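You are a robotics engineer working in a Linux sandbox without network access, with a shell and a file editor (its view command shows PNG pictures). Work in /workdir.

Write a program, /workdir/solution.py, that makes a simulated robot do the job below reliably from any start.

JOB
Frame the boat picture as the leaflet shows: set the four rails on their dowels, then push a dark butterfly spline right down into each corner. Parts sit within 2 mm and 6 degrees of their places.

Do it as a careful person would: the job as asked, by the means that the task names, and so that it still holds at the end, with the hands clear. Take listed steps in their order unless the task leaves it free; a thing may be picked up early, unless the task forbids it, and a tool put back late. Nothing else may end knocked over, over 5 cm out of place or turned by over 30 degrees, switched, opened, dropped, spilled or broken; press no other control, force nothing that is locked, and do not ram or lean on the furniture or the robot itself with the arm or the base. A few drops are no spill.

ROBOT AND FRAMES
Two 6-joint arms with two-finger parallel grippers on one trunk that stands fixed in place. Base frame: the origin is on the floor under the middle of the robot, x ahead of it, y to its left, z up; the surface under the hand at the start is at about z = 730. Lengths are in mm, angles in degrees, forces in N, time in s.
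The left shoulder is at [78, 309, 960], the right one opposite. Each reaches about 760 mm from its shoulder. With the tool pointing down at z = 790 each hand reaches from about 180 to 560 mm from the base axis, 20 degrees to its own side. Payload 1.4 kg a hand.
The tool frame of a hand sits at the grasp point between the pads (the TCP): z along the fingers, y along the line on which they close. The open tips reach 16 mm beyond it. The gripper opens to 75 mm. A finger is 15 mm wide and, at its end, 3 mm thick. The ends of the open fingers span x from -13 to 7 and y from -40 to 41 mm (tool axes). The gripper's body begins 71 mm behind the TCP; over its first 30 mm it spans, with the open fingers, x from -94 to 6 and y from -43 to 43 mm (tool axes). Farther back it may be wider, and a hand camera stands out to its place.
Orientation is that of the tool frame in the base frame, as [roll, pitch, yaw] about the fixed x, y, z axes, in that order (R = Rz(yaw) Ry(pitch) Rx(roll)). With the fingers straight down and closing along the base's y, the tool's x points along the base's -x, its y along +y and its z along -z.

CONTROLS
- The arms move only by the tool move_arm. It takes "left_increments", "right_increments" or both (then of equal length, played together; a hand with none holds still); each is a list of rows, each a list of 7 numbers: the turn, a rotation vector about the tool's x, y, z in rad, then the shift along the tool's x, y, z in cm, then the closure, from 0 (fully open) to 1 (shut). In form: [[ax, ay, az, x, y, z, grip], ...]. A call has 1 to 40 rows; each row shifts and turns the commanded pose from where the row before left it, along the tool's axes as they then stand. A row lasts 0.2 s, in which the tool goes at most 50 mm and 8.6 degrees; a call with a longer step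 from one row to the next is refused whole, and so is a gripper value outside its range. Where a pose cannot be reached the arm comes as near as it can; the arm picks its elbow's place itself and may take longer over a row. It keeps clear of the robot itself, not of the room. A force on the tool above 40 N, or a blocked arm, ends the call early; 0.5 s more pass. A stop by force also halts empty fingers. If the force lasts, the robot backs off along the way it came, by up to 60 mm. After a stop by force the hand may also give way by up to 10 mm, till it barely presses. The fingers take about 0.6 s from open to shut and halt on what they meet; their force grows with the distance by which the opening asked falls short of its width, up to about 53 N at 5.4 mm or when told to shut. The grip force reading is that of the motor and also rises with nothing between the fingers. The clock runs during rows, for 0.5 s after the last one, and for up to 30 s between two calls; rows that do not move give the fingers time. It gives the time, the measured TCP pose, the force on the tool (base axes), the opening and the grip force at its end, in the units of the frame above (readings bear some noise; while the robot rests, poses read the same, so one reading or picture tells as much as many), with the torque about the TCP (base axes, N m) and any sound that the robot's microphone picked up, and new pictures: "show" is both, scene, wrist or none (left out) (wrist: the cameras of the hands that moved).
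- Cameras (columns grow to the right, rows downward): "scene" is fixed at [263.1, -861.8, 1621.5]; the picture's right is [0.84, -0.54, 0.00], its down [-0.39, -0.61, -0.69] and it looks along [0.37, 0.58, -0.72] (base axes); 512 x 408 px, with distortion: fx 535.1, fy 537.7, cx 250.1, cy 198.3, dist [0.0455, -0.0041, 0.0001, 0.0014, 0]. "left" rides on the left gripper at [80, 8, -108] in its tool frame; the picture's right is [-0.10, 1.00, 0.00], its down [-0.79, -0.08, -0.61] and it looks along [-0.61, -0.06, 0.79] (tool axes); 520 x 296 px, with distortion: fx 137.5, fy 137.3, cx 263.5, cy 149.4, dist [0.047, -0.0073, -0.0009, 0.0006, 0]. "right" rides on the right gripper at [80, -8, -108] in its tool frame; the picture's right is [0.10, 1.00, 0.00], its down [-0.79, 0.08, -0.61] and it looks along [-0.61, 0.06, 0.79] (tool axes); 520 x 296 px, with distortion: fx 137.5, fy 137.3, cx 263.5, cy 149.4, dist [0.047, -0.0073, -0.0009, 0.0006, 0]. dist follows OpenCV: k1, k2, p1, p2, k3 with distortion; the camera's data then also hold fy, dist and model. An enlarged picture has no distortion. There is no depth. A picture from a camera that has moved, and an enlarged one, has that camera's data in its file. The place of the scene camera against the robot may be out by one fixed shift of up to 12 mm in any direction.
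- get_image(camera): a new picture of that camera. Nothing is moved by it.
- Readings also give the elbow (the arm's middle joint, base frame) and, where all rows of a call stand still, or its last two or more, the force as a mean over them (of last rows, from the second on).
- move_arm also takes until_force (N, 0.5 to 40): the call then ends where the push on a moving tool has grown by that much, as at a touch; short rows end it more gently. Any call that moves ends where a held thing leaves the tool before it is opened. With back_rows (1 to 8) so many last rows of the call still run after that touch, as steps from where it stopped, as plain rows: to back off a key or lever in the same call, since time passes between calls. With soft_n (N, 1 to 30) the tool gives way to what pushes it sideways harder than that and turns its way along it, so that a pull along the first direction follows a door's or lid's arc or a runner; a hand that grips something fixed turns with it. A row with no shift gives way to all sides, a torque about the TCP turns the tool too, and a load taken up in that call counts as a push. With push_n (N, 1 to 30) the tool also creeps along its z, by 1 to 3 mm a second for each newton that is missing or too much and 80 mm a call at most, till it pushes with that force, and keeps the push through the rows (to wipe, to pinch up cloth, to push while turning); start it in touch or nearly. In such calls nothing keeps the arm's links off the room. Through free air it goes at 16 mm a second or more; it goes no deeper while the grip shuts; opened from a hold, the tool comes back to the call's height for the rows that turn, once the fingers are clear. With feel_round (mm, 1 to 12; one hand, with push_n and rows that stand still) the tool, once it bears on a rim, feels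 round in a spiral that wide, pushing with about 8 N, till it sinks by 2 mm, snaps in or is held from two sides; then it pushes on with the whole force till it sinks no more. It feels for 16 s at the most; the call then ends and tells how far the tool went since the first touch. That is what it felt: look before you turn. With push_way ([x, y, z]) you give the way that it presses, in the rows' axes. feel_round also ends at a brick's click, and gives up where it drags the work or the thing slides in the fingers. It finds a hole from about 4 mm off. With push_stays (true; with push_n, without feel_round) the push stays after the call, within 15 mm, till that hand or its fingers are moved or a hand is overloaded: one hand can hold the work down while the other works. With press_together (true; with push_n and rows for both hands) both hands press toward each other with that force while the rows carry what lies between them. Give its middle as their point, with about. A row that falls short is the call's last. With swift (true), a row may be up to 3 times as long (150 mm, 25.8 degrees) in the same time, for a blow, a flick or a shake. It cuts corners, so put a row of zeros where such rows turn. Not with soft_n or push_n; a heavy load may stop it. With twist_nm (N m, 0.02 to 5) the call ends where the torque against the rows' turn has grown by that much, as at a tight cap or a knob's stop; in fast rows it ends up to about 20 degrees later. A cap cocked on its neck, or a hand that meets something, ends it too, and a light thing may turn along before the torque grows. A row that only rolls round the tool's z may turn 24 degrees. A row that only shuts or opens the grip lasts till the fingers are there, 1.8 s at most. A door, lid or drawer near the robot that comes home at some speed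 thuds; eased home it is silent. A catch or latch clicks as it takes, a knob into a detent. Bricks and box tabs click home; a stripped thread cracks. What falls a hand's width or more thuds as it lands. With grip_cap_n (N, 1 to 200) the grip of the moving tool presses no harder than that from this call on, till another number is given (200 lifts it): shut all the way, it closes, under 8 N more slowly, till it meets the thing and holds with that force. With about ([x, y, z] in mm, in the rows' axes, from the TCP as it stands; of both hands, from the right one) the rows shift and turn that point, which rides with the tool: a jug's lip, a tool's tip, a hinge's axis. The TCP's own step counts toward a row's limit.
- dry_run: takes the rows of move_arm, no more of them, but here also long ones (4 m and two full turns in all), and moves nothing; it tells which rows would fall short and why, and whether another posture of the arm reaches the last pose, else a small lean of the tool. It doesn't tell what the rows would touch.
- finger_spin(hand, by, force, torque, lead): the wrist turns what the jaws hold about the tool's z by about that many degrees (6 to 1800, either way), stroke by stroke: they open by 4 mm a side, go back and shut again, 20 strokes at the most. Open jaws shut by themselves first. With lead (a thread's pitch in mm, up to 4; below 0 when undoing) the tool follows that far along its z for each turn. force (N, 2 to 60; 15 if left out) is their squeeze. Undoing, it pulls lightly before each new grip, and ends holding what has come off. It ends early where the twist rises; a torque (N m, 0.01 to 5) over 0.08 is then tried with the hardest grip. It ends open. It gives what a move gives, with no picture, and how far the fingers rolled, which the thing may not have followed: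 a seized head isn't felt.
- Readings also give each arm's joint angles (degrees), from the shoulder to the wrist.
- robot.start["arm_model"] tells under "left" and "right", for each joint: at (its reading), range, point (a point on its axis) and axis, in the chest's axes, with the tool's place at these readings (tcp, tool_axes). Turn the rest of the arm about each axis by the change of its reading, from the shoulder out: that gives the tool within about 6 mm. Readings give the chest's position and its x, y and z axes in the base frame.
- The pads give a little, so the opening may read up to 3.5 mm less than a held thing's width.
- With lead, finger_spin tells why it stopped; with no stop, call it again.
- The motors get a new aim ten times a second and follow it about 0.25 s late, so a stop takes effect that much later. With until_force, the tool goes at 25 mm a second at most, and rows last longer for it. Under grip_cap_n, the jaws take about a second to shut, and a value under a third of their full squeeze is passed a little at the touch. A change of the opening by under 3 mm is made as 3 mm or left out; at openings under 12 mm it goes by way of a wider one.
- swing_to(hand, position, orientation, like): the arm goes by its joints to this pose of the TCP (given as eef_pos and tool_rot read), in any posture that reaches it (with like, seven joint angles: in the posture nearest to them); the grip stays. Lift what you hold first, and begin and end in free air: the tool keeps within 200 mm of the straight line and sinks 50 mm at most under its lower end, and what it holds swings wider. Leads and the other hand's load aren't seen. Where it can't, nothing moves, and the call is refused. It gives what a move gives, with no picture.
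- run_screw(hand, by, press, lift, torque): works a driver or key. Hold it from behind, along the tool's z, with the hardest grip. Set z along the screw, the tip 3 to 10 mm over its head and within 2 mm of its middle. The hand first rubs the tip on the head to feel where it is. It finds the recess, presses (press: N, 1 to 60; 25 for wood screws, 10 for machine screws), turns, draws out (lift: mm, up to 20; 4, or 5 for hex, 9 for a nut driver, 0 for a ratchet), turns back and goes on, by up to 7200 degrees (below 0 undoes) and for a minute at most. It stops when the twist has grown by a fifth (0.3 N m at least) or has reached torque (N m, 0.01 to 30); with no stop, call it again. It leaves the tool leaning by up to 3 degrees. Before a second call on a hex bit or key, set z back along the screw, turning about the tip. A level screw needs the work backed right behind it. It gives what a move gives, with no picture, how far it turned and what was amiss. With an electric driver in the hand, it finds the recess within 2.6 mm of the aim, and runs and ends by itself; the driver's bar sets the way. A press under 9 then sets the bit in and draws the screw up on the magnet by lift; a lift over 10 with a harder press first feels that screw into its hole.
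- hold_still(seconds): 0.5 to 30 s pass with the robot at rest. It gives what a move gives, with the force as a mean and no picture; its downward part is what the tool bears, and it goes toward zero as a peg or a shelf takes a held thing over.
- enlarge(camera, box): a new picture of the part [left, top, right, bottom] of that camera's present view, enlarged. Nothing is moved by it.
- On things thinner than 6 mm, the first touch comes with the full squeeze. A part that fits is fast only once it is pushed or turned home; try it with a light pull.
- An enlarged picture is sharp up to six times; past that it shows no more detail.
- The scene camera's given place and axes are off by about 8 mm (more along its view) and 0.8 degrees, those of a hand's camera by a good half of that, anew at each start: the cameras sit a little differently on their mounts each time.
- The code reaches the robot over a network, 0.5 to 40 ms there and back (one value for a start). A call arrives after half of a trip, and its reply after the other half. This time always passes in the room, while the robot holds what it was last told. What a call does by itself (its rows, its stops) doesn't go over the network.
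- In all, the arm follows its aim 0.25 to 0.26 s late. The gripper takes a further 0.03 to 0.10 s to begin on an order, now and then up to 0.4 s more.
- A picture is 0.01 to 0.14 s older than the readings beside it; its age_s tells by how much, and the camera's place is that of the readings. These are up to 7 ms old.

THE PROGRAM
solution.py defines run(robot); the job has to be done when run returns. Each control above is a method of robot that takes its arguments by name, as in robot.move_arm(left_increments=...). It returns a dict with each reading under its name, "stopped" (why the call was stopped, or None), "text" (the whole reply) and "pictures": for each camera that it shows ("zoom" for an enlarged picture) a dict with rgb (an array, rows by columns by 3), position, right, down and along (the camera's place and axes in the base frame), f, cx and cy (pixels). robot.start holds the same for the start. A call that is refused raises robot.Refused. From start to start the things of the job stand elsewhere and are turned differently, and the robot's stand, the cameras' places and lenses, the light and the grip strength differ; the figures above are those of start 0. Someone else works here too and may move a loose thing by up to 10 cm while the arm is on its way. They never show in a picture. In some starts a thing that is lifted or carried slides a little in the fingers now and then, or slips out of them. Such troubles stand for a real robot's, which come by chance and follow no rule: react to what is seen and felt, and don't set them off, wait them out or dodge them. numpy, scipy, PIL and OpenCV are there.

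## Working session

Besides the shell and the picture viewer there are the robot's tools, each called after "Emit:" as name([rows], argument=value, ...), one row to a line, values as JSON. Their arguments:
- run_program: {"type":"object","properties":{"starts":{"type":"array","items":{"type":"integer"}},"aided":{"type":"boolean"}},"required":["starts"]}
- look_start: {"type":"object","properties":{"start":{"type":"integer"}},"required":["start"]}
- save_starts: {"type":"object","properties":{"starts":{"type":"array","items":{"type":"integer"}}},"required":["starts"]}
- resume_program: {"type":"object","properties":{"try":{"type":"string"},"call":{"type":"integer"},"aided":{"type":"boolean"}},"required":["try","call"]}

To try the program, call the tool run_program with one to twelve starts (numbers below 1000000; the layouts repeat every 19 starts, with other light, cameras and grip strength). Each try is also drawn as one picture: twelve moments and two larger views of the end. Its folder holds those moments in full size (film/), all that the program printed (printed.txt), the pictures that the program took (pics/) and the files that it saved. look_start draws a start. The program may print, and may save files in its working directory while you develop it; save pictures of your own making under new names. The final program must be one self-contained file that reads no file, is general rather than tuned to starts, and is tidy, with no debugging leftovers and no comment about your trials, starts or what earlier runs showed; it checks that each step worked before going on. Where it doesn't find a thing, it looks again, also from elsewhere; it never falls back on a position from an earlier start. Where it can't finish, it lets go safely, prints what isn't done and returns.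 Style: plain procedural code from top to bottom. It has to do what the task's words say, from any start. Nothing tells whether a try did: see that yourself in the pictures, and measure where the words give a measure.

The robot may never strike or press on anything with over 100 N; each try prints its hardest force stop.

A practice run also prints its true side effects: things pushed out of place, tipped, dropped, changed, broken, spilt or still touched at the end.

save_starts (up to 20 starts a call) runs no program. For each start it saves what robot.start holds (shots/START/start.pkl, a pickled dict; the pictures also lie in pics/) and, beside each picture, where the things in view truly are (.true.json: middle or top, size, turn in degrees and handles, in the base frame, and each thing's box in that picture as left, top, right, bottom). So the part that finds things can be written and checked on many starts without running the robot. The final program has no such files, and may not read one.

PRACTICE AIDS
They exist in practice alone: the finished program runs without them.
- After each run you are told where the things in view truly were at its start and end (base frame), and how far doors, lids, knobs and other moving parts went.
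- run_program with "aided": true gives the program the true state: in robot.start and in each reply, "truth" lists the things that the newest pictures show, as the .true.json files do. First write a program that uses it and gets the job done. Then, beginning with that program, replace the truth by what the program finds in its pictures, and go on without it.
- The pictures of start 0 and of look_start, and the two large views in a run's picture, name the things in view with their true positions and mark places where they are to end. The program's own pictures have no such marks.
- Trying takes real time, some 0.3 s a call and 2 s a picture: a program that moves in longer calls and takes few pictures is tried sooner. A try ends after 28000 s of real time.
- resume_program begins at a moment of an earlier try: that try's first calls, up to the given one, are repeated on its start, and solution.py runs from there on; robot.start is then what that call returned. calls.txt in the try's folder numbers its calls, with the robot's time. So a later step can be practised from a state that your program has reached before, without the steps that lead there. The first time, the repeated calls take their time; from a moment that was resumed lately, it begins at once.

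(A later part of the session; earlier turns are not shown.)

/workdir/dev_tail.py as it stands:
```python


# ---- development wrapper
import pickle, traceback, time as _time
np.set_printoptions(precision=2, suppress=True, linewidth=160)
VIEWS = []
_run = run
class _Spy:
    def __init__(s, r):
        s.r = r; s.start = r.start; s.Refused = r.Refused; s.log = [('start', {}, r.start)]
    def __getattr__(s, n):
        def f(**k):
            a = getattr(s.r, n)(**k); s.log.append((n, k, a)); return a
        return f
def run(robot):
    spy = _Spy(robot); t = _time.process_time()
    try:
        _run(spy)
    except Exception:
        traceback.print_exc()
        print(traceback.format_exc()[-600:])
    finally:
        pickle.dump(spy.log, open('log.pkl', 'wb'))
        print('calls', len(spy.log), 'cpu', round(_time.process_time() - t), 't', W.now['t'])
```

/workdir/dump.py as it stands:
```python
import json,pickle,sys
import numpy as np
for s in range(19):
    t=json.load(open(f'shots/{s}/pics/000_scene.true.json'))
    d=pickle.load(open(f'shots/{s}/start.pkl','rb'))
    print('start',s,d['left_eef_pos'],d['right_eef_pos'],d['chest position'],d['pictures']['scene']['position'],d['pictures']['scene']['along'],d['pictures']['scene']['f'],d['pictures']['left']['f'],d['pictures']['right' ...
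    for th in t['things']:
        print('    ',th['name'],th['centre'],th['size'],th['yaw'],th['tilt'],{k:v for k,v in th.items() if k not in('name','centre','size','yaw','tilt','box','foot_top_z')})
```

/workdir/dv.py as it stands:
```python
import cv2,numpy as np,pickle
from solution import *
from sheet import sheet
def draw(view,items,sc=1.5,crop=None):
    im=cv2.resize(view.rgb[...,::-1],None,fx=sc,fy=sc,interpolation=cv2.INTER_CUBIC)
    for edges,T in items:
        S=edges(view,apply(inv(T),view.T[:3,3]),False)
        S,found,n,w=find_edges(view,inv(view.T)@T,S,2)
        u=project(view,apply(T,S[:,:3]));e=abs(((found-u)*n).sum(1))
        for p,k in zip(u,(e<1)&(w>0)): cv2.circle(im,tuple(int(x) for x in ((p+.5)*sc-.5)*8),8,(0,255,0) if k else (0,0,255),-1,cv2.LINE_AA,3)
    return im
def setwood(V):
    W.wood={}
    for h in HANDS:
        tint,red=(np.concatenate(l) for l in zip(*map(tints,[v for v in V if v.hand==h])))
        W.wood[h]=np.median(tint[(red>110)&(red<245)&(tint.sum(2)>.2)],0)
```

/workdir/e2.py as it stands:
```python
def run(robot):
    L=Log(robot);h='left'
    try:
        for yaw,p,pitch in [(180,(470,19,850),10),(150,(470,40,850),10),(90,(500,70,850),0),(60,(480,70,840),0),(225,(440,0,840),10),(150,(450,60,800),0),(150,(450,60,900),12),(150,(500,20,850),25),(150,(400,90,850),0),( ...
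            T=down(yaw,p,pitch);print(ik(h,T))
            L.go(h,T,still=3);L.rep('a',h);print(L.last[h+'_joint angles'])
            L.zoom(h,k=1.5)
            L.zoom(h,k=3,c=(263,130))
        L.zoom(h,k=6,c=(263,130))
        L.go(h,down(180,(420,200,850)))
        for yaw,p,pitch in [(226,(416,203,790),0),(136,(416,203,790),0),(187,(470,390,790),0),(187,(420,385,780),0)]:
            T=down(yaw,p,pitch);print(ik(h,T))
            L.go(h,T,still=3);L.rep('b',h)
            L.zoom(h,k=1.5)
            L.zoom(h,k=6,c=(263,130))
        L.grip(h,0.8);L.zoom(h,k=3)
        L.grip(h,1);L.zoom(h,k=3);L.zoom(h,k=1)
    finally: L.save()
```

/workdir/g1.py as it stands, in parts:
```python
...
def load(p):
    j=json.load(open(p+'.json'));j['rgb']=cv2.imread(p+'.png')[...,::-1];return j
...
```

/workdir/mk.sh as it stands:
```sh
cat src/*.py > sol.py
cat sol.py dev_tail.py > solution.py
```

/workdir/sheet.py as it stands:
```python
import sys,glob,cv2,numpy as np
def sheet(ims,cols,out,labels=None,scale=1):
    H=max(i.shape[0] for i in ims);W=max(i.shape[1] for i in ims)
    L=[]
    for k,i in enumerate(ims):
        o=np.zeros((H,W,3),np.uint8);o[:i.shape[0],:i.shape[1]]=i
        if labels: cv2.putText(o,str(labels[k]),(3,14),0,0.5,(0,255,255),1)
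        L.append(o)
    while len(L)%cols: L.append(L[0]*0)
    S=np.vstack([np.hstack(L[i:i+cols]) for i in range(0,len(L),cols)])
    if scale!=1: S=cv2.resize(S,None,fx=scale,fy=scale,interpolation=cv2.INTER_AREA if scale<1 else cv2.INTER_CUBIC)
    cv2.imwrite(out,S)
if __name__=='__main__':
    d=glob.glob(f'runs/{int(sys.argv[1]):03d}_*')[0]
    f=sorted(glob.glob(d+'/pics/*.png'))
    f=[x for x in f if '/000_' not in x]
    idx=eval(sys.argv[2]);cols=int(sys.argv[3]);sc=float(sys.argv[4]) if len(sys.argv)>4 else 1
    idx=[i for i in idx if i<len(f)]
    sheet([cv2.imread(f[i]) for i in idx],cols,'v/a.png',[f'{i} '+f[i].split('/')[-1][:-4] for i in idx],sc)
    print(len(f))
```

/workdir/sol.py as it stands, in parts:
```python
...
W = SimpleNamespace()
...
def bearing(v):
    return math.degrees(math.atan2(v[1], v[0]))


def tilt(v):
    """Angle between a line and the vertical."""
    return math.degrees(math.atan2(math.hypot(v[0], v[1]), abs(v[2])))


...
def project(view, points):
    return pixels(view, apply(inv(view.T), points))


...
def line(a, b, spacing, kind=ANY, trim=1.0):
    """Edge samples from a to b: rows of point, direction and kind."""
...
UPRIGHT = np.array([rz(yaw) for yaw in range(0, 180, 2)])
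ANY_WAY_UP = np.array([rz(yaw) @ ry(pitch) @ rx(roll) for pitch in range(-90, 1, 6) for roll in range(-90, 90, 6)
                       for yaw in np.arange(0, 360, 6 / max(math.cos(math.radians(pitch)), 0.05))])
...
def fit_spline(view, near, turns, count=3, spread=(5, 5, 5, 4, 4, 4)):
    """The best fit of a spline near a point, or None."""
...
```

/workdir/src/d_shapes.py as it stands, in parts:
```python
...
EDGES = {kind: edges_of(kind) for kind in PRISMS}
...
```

View /workdir/start0/pics/000_scene.png

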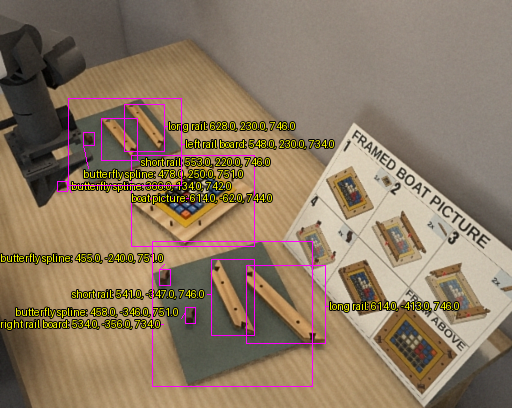

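```bash
cd /workdir; cat > lay.py <<'EOF'
import json,numpy as np,cv2
from sheet import sheet
def things(s): return json.load(open(f'shots/{s}/pics/000_scene.true.json'))['things']
def canvas(sc=0.42):
    im=np.full((int(720*sc),int(1300*sc),3),255,np.uint8)
    def P(p): return (int((650-p[1])*sc),int((860-p[0])*sc))
    for sy in (300,-300):
        for r in (490,540,600): cv2.circle(im,P((60,sy)),int(r*sc),(200,200,255),1)
    for x in (200,300,400,500,600,700): cv2.line(im,P((x,650)),P((x,-650)),(235,235,235),1)
    return im,P
def box(im,P,c,size,yaw,col,th=1):
    a=np.radians(yaw);R=np.array([[np.cos(a),-np.sin(a)],[np.sin(a),np.cos(a)]])
    pts=[P(np.array(c[:2])+R@(np.array(k)*np.array(size[:2])/2)) for k in ((1,1),(1,-1),(-1,-1),(-1,1))]
    cv2.polylines(im,[np.array(pts)],True,col,th,cv2.LINE_AA)
if __name__=='__main__':
    ims=[]
    for s in range(19):
        im,P=canvas()
        for t in things(s):
            n=t['name'];col=(0,150,0) if 'board' in n else (0,180,220) if 'picture' in n else (0,0,0) if 'spline' in n else (200,80,0)
            box(im,P,t['centre'],t['size'],t['yaw'],col,2 if t['tilt']>3 else 1)
        ims.append(im)
    sheet(ims[:10],3,'v/a.png',list(range(10)));sheet(ims[10:],3,'v/b.png',list(range(10,19)))
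EOF
python lay.py; python dump.py | tail -84 | cut -c1-110
```

```text
     left rail board [531.0, 394.0, 734.0] [250.0, 240.0, 9.0] -99.0 0 {}
start 12 [321.4, 529.8, 954.9] [314.6, -116.0, 986.8] [0.1, -0.0, 959.9] [ -30.8  836.5 1246.6] [ 0.5925 -0.70
     boat picture [612.0, -2.0, 744.0] [220.0, 182.0, 28.0] -161.0 0 {}
     long rail [656.0, 335.0, 746.0] [218.0, 28.0, 14.0] -90.0 0 {}
     short rail [581.0, 325.0, 746.0] [180.0, 28.0, 14.0] -87.0 0 {}
     butterfly spline [511.0, 411.0, 751.0] [22.0, 13.0, 24.0] -176.0 0 {}
     butterfly spline [467.0, 297.0, 751.0] [22.0, 13.0, 24.0] 81.0 0 {}
     long rail [656.0, -278.0, 746.0] [218.0, 28.0, 14.0] 89.0 0 {}
     short rail [575.0, -237.0, 746.0] [180.0, 28.0, 14.0] 101.0 0 {}
     butterfly spline [382.0, -104.0, 742.0] [22.0, 13.0, 24.0] 34.0 0 {}
     butterfly spline [410.0, -297.0, 742.0] [22.0, 13.0, 24.0] -13.0 0 {}
     left rail board [576.0, 335.0, 734.0] [250.0, 240.0, 9.0] -90.0 0 {}
     right rail board [576.0, -277.0, 734.0] [250.0, 240.0, 9.0] -91.0 0 {}
start 13 [307.8, 134.7, 981.9] [264.8, -458.3, 994.0] [0.0, 0.0, 959.8] [  -2.4 -823.7 1232.8] [ 0.6087  0.708
     boat picture [563.0, 27.0, 744.0] [220.0, 182.0, 28.0] 10.0 0 {}
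     long rail [663.0, 367.0, 745.0] [218.0, 28.0, 14.0] -23.0 5 {}
     short rail [538.0, 322.0, 746.0] [180.0, 28.0, 14.0] -76.0 0 {}
     butterfly spline [428.0, 327.0, 751.0] [22.0, 13.0, 24.0] -164.0 0 {}
     butterfly spline [455.0, 194.0, 751.0] [22.0, 13.0, 24.0] -49.0 0 {}
     long rail [617.0, -268.0, 746.0] [218.0, 28.0, 14.0] 77.0 0 {}
     short rail [546.0, -241.0, 746.0] [180.0, 28.0, 14.0] 80.0 0 {}
     butterfly spline [460.0, -133.0, 751.0] [22.0, 13.0, 24.0] 9.0 0 {}
     butterfly spline [466.0, -254.0, 751.0] [22.0, 13.0, 24.0] -18.0 0 {}
     left rail board [532.0, 331.0, 734.0] [250.0, 240.0, 9.0] -79.0 0 {}
     right rail board [539.0, -250.0, 734.0] [250.0, 240.0, 9.0] -103.0 0 {}
start 14 [249.9, 474.8, 1017.0] [271.1, -451.8, 953.6] [-0.0, -0.1, 959.9] [ 153.8  496.8 1725.4] [ 0.3939 -0.
     boat picture [623.0, 67.0, 744.0] [220.0, 182.0, 28.0] -163.0 0 {}
     long rail [659.0, 377.0, 746.0] [218.0, 28.0, 14.0] -82.0 0 {}
     short rail [549.0, 347.0, 746.0] [180.0, 28.0, 14.0] -93.0 0 {}
     butterfly spline [477.0, 337.0, 751.0] [22.0, 13.0, 24.0] 140.0 0 {}
     butterfly spline [446.0, 250.0, 751.0] [22.0, 13.0, 24.0] -98.0 0 {}
     long rail [625.0, -296.0, 746.0] [218.0, 28.0, 14.0] 119.0 0 {}
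     short rail [525.0, -248.0, 746.0] [180.0, 28.0, 14.0] 93.0 0 {}
     butterfly spline [427.0, -180.0, 751.0] [22.0, 13.0, 24.0] 97.0 0 {}
     butterfly spline [450.0, -278.0, 751.0] [22.0, 13.0, 24.0] -5.0 0 {}
     right rail board [520.0, -258.0, 734.0] [250.0, 240.0, 9.0] -90.0 0 {}
     left rail board [545.0, 358.0, 734.0] [250.0, 240.0, 9.0] -96.0 0 {}
start 15 [344.2, 502.2, 953.0] [308.3, -129.0, 953.8] [0.1, -0.0, 959.9] [  -17.8 -1069.5  1731.5] [ 0.4311  0
     boat picture [634.0, -48.0, 744.0] [220.0, 182.0, 28.0] 35.0 0 {}
     long rail [641.0, 323.0, 746.0] [218.0, 28.0, 14.0] -69.0 0 {}
     short rail [575.0, 287.0, 746.0] [180.0, 28.0, 14.0] -66.0 0 {}
     butterfly spline [467.0, 367.0, 751.0] [22.0, 13.0, 24.0] -121.0 0 {}
     butterfly spline [477.0, 227.0, 751.0] [22.0, 13.0, 24.0] 51.0 0 {}
     long rail [642.0, -378.0, 746.0] [218.0, 28.0, 14.0] 81.0 0 {}
     short rail [570.0, -356.0, 746.0] [180.0, 28.0, 14.0] 84.0 0 {}
     butterfly spline [417.0, -200.0, 742.0] [22.0, 13.0, 24.0] 175.0 0 {}
     butterfly spline [345.0, -322.0, 742.0] [22.0, 13.0, 24.0] -104.0 0 {}
     left rail board [566.0, 294.0, 734.0] [250.0, 240.0, 9.0] -69.0 0 {}
     right rail board [563.0, -365.0, 734.0] [250.0, 240.0, 9.0] -99.0 0 {}
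start 16 [258.6, 467.9, 990.4] [313.7, -115.5, 953.9] [0.1, 0.1, 960.0] [ 183.3 -727.2 1531.8] [ 0.4754  0.592
     boat picture [625.0, 35.0, 744.0] [220.0, 182.0, 28.0] -16.0 0 {}
     long rail [648.0, 341.0, 746.0] [218.0, 28.0, 14.0] 76.0 0 {}
     short rail [587.0, 305.0, 746.0] [180.0, 28.0, 14.0] -96.0 0 {}
     butterfly spline [451.0, 399.0, 741.0] [22.0, 13.0, 24.0] -88.0 90 {}
     butterfly spline [483.0, 241.0, 751.0] [22.0, 13.0, 24.0] 77.0 0 {}
     long rail [678.0, -290.0, 746.0] [218.0, 28.0, 14.0] 90.0 0 {}
     short rail [554.0, -227.0, 746.0] [180.0, 28.0, 14.0] -19.0 0 {}
     butterfly spline [372.0, -156.0, 742.0] [22.0, 13.0, 24.0] 86.0 0 {}
     butterfly spline [528.0, -310.0, 751.0] [22.0, 13.0, 24.0] -5.0 0 {}
     right rail board [598.0, -290.0, 734.0] [250.0, 240.0, 9.0] -90.0 0 {}
     left rail board [583.0, 315.0, 734.0] [250.0, 240.0, 9.0] -99.0 0 {}
start 17 [240.6, 485.8, 1015.5] [277.3, -435.9, 952.9] [0.1, -0.1, 960.1] [-101.3  851.  1197.1] [ 0.6707 -0.6
     boat picture [552.0, 92.0, 744.0] [220.0, 182.0, 28.0] -150.0 0 {}
     long rail [628.0, 429.0, 746.0] [218.0, 28.0, 14.0] -77.0 0 {}
     short rail [557.0, 402.0, 746.0] [180.0, 28.0, 14.0] -74.0 0 {}
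     butterfly spline [477.0, 414.0, 751.0] [22.0, 13.0, 24.0] -67.0 0 {}
     butterfly spline [418.0, 248.0, 742.0] [22.0, 13.0, 24.0] -178.0 0 {}
     long rail [625.0, -188.0, 746.0] [218.0, 28.0, 14.0] 91.0 0 {}
     short rail [552.0, -238.0, 746.0] [180.0, 28.0, 14.0] -77.0 0 {}
     butterfly spline [435.0, -176.0, 751.0] [22.0, 13.0, 24.0] 26.0 0 {}
     butterfly spline [475.0, -211.0, 751.0] [22.0, 13.0, 24.0] -4.0 0 {}
     right rail board [545.0, -190.0, 734.0] [250.0, 240.0, 9.0] -89.0 0 {}
     left rail board [550.0, 411.0, 734.0] [250.0, 240.0, 9.0] -77.0 0 {}
start 18 [270.5, 447.5, 1008.9] [250.3, -476.3, 994.6] [-0.0, 0.1, 960.0] [ 356.7 -779.2 1595.9] [ 0.2277  0.6
     boat picture [693.0, -18.0, 744.0] [220.0, 182.0, 28.0] -88.0 0 {}
     long rail [677.0, 291.0, 746.0] [218.0, 28.0, 14.0] -87.0 0 {}
     short rail [567.0, 291.0, 746.0] [180.0, 28.0, 14.0] -100.0 0 {}
     butterfly spline [434.0, 299.0, 742.0] [22.0, 13.0, 24.0] -65.0 0 {}
     butterfly spline [485.0, 142.0, 742.0] [22.0, 13.0, 24.0] 34.0 0 {}
     long rail [654.0, -383.0, 746.0] [218.0, 28.0, 14.0] -118.0 0 {}
     short rail [592.0, -309.0, 746.0] [180.0, 28.0, 14.0] 80.0 0 {}
     butterfly spline [498.0, -226.0, 751.0] [22.0, 13.0, 24.0] -119.0 0 {}
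     butterfly spline [512.0, -322.0, 751.0] [22.0, 13.0, 24.0] -18.0 0 {}
     right rail board [585.0, -318.0, 734.0] [250.0, 240.0, 9.0] -103.0 0 {}
```

View /workdir/v/a.png

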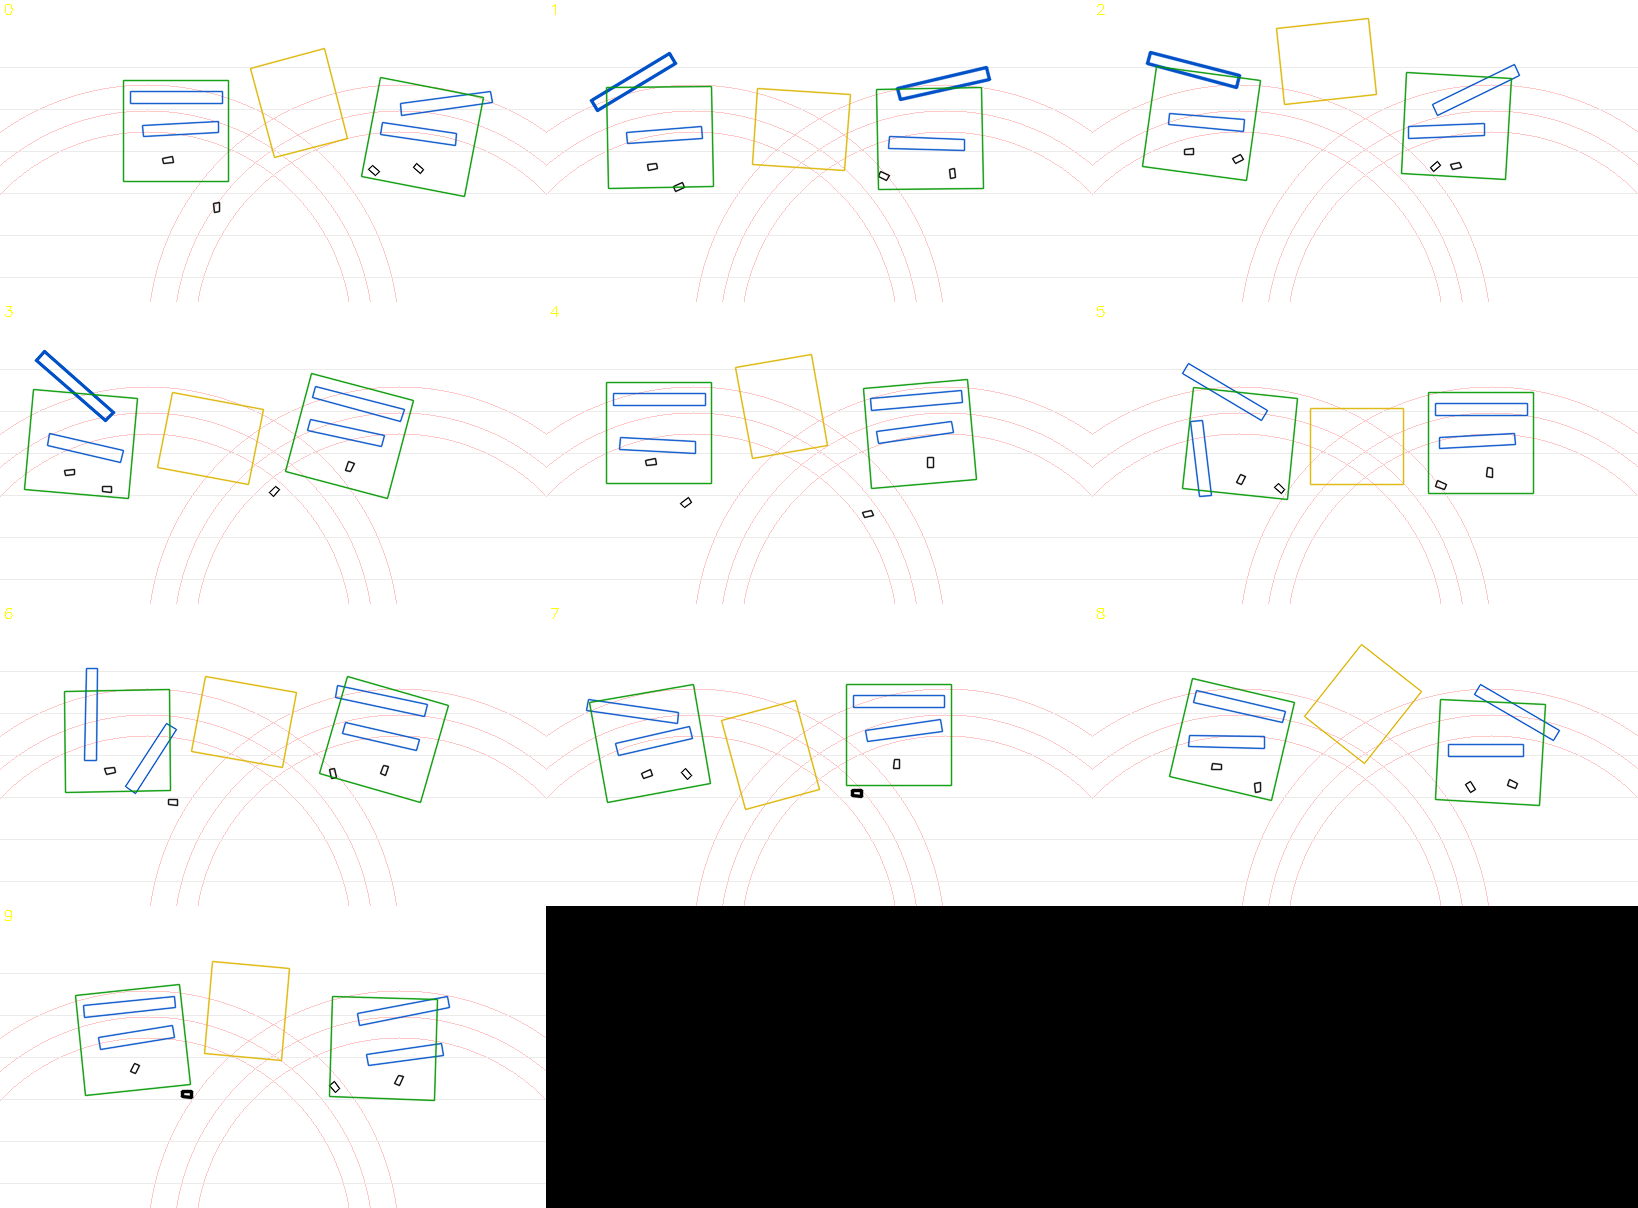

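View /workdir/v/b.png

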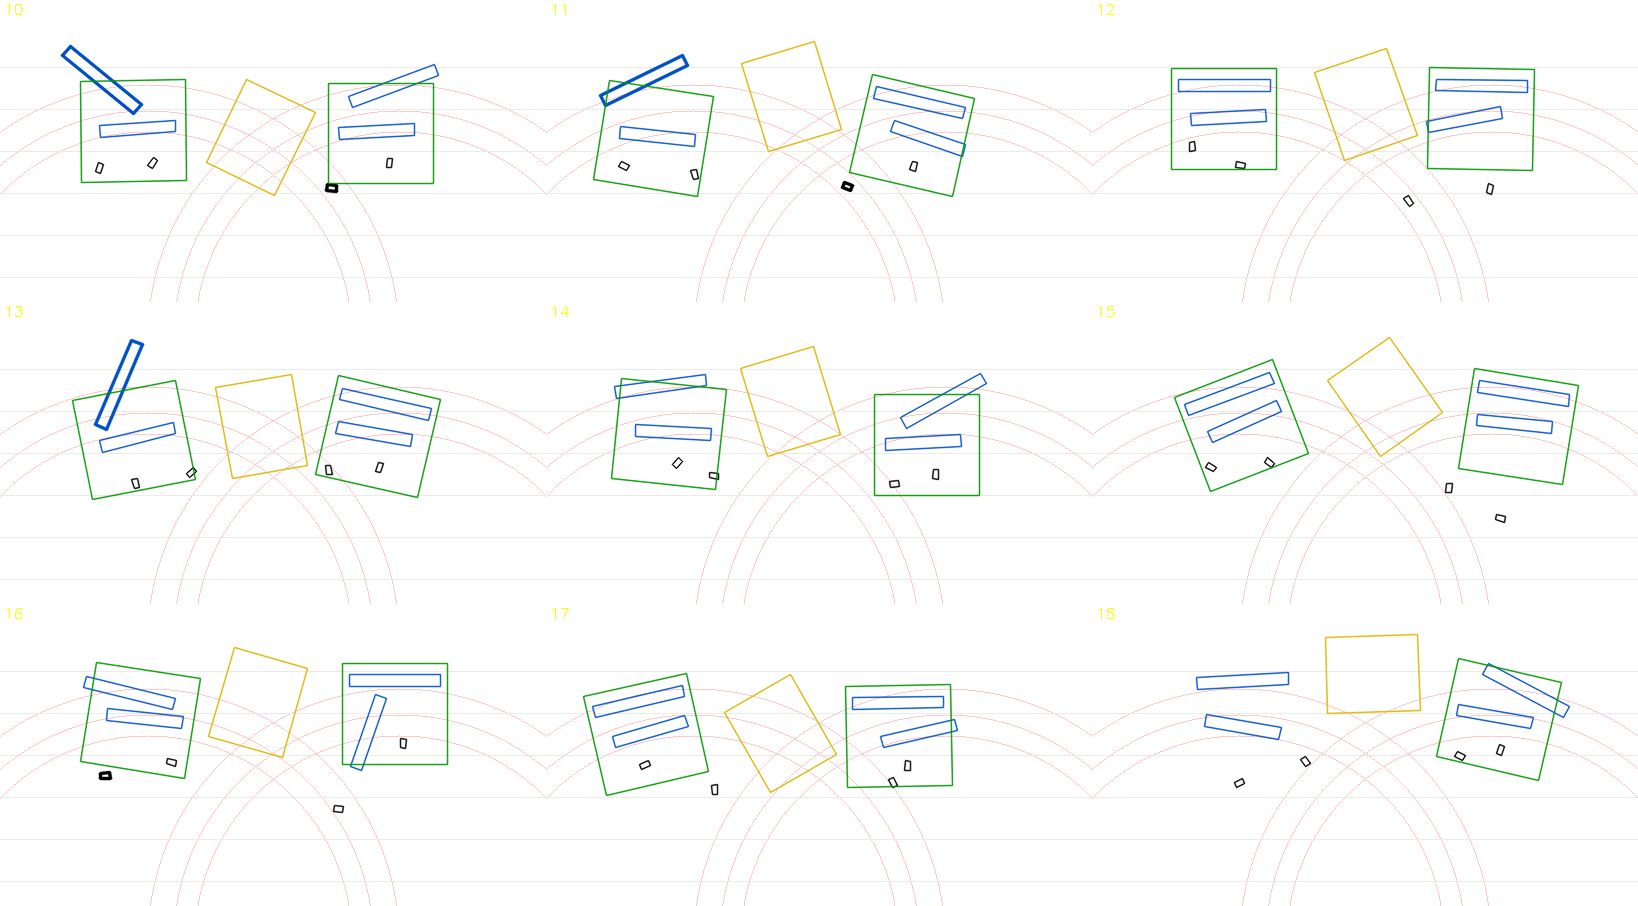

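```bash
cd /workdir; sh mk.sh; cat > t9.py <<'EOF'
from dv import *
import time
ims=[];lab=[]
print(len(ANY_WAY_UP))
for d in ('009_start26','009_start29','009_start30'):
    D=pickle.load(open(f'runs/{d}/views.pkl','rb'));V=D[0];W.picture=D[1];setwood(V);print(d)
    if len(D)<6: continue
    for t,p,vs in D[5]:
        if 'spline' not in t['name']: continue
        print(' truth',p.round(),t['yaw'],t['tilt'])
        for (v,) in vs:
            best=None
            for turns,c in ((UPRIGHT,2),(ANY_WAY_UP,6)):
                t0=time.time();r=fit_spline(v,p,turns,c)
                if r is None: print('   none');continue
                print('    ',round(r.score,2),r.hits,r.T[:3,3].round(1),round(bearing(r.T[:,0])),[round(tilt(r.T[:3,k])) for k in range(3)],round(time.time()-t0,1))
                if best is None or r.score>best.score: best=r
            if best is not None:
                im=draw(v,[(EDGES['spline'],best.T)],1);u=project(v,best.T[None,:3,3])[0].astype(int)
                im=cv2.getRectSubPix(im,(130,130),tuple(map(float,u)));ims.append(cv2.resize(im,None,fx=2,fy=2));lab.append(round(best.score,2))
sheet(ims,6,'v/a.png',lab)
EOF
python t9.py
```

```text
18390
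009_start26
 truth [ 468. -180.  751.] 179.0 0
     0.99 131 [ 470.1 -183.   752. ] 0 [90, 90, 0] 0.0
     0.96 163 [ 469.9 -183.1  752.1] 180 [89, 89, 2] 0.2
     0.95 204 [ 470.9 -181.4  751.4] 0 [89, 90, 1] 0.0
     0.95 204 [ 470.9 -181.4  751.4] 180 [89, 90, 1] 0.1
 truth [398. -86. 736.] -93.0 90
     0.27 59 [399.4 -87.9 766.1] 9 [88, 89, 2] 0.0
     0.98 208 [399.2 -89.6 737.2] -92 [90, 1, 90] 0.1
     0.2 26 [399.5 -91.2 763.3] 6 [90, 90, 0] 0.0
     0.98 144 [400.  -91.  736.7] -92 [90, 0, 90] 0.1
 truth [444. 320. 751.] -141.0 0
     1.0 213 [440.3 320.5 751.8] 40 [90, 89, 1] 0.0
     0.97 210 [440.7 320.8 751.4] -140 [87, 89, 3] 0.1
     0.99 131 [443.7 322.1 753.4] 40 [90, 90, 0] 0.0
     0.99 131 [443.7 322.1 753.4] 40 [90, 90, 0] 0.1
 truth [444. 415. 751.] -70.0 0
     1.0 214 [441.2 415.3 751.7] 111 [88, 89, 2] 0.0
     1.0 214 [441.1 415.3 751.7] 111 [88, 89, 2] 0.1
     0.99 132 [443.8 419.8 755. ] 111 [90, 90, 1] 0.0
     1.0 193 [443.8 419.2 755.2] -69 [87, 90, 3] 0.1
009_start29
 truth [ 470. -280.  751.] -5.0 0
     0.95 206 [ 467.3 -283.   752.5] 175 [89, 90, 1] 0.0
     0.92 196 [ 466.9 -283.   752.2] 175 [88, 89, 2] 0.2
     1.0 189 [ 467.6 -282.2  753.1] 175 [89, 89, 2] 0.0
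     1.0 214 [ 467.6 -282.2  753.1] -5 [89, 89, 2] 0.1
 truth [ 410. -143.  741.] 84.0 59
     0.2 33 [ 409.  -146.7  767. ] 177 [90, 89, 1] 0.0
     0.96 203 [ 408.3 -145.6  741.6] -97 [90, 31, 59] 0.1
     0.28 60 [ 407.1 -142.   771.6] 8 [89, 87, 3] 0.0
     0.91 191 [ 407.3 -143.2  741.7] 84 [89, 31, 59] 0.1
 truth [470. 283. 751.] -36.0 0
     0.95 203 [469.9 284.7 750.8] 144 [90, 90, 0] 0.0
     0.96 170 [469.5 285.1 751. ] 144 [87, 89, 3] 0.2
     1.0 165 [470.2 284.  750.8] 144 [90, 90, 1] 0.0
     0.95 206 [471.  283.3 749.5] -36 [85, 89, 5] 0.2
 truth [458. 410. 751.] 161.0 0
     1.0 197 [457.8 410.8 751. ] 161 [89, 90, 1] 0.0
     1.0 197 [457.8 410.8 751. ] -19 [89, 90, 1] 0.1
     0.99 164 [458.7 411.9 750.8] 161 [90, 90, 0] 0.0
     0.99 163 [458.7 411.9 750.8] -19 [90, 90, 0] 0.1
009_start30
 truth [ 395. -230.  751.] -18.0 0
   none
   none
   none
   none
 truth [347. -72. 741.] -111.0 90
   none
   none
   none
   none
 truth [376. 292. 751.] 15.0 0
   none
   none
   none
   none
 truth [395. 460. 751.] 63.0 0
   none
   none
   none
   none
```

View /workdir/v/a.png

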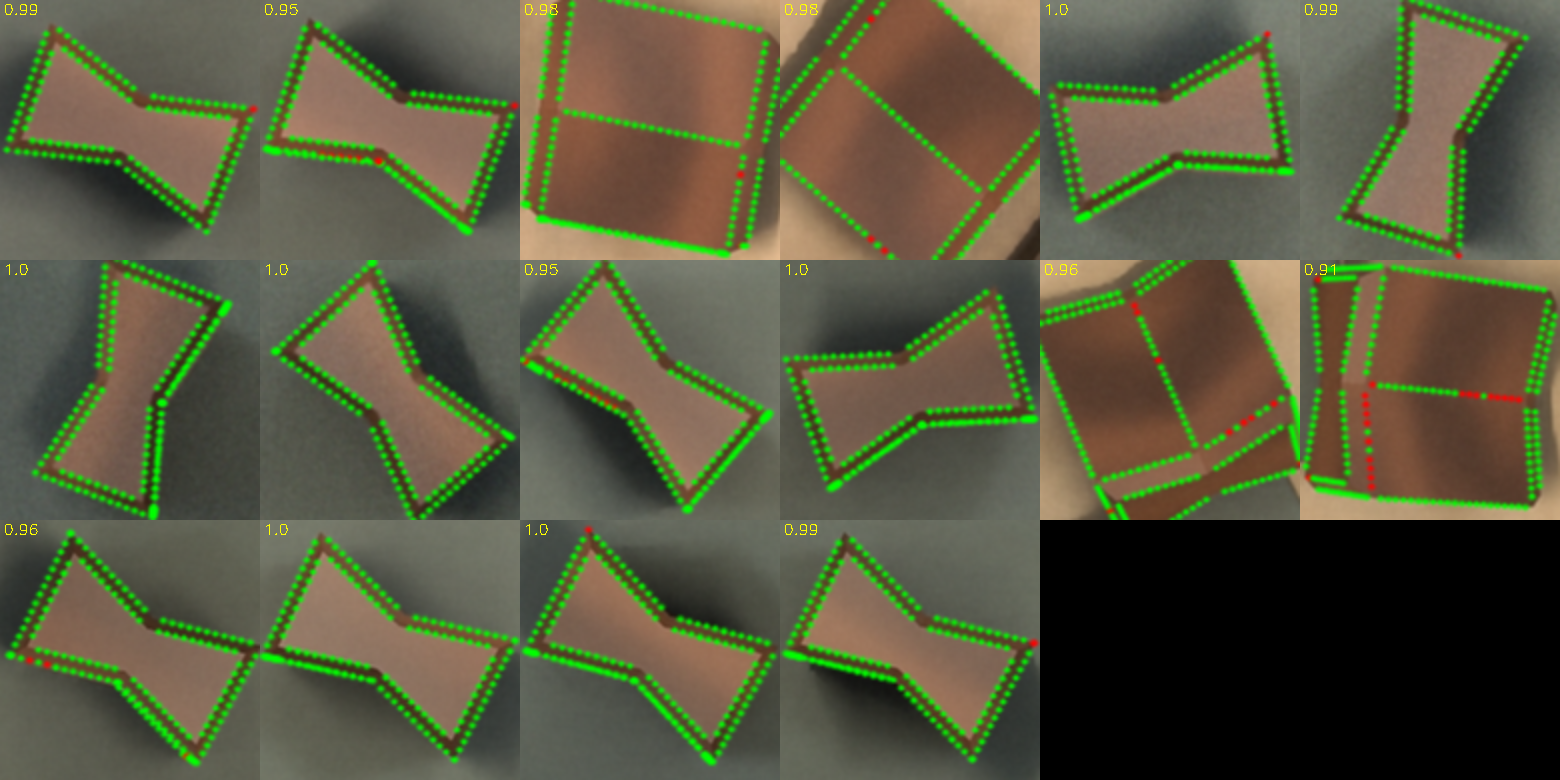

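```bash
cd /workdir; ls runs; wc -l e2.py e3.py e4.py; cat e4.py | tail -80; tail -5 runs/005_*/printed.txt | cut -c1-200 | head -60
```

```text
002_start2
003_start5
004_start5
005_start3
006_start10
006_start24
006_start5
007_start2
007_start5
008_start1
008_start10
008_start2
009_start21
009_start26
009_start29
009_start30
  18 e2.py
  28 e3.py
  27 e4.py
  73 total
def run(robot):
    L=Log(robot);rng=np.random.default_rng(1)
    pc=np.array([t['centre'] for t in robot.start['truth'] if t['name']=='boat picture'][0])
    try:
        for h in SG:
            o='left' if h=='right' else 'right'
            L.go(o,down(180,(300,-420*SG[o],930)))
            n=0;q0=np.array(L.last[h+'_joint angles'])
            while n<30:
                T=down(rng.uniform(0,360),(0,0,0),rng.uniform(-25,25),rng.uniform(-20,20))
                v=T[:3,:3]@[-.45,0,.89];d=rng.uniform(190,290)
                c=pc-v*d+np.r_[rng.normal(0,20,2),0]
                T[:3,3]=c-T[:3,:3]@[80,0,-108]
                q=ik(h,T)
                if q is None or q[3]<30 or abs(q[4])>85 or abs(q[6])>112 or T[2,3]<810 or T[2,3]>900 or T[0,3]<330: continue
                q0=ik(h,L.cmd[h]);N=int(abs(q-q0).max()/5)+3
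                rows=[]
                for i in range(1,N+1):
                    Ti=fk(h,q0+(q-q0)*i/N);rows+=L.rows(h,Ti,45,8);L.cmd[h]=Ti
                rows+=[[0.]*7]*4
                for i in range(0,len(rows),40): L.call('move_arm',**{h+'_increments':rows[i:i+40]})
                L.zoom(h,k=1.7,c=(263,125));n+=1
                if n%5==0:
                    for d in((0,0,6),(0,0,-6)):
                        T=L.cmd[h].copy();T[:3,3]+=d;L.go(h,T,still=3,n=2)
                    L.zoom(h,k=1.7,c=(263,125))
    finally: L.save()
[469.34 214.74 741.     1.  ]
low 34.2 [468.7, 213.5, 762.5] [-179.5, 0.0, 169.0] F [-0.5, 0.7, 2.0] w 30.0 None
shut 35.8 [468.7, 214.1, 762.4] [-179.8, 0.0, 169.0] F [3.9, -0.6, 4.2] w 5.1 None
drag 38.0 [448.4, 213.4, 761.4] [179.6, 4.7, 168.7] F [8.6, -0.1, 3.6] w 5.1 None
drag 41.9 [378.8, 233.0, 760.7] [178.7, 5.3, 129.6] F [7.2, -2.3, 5.2] w 5.5 None
```

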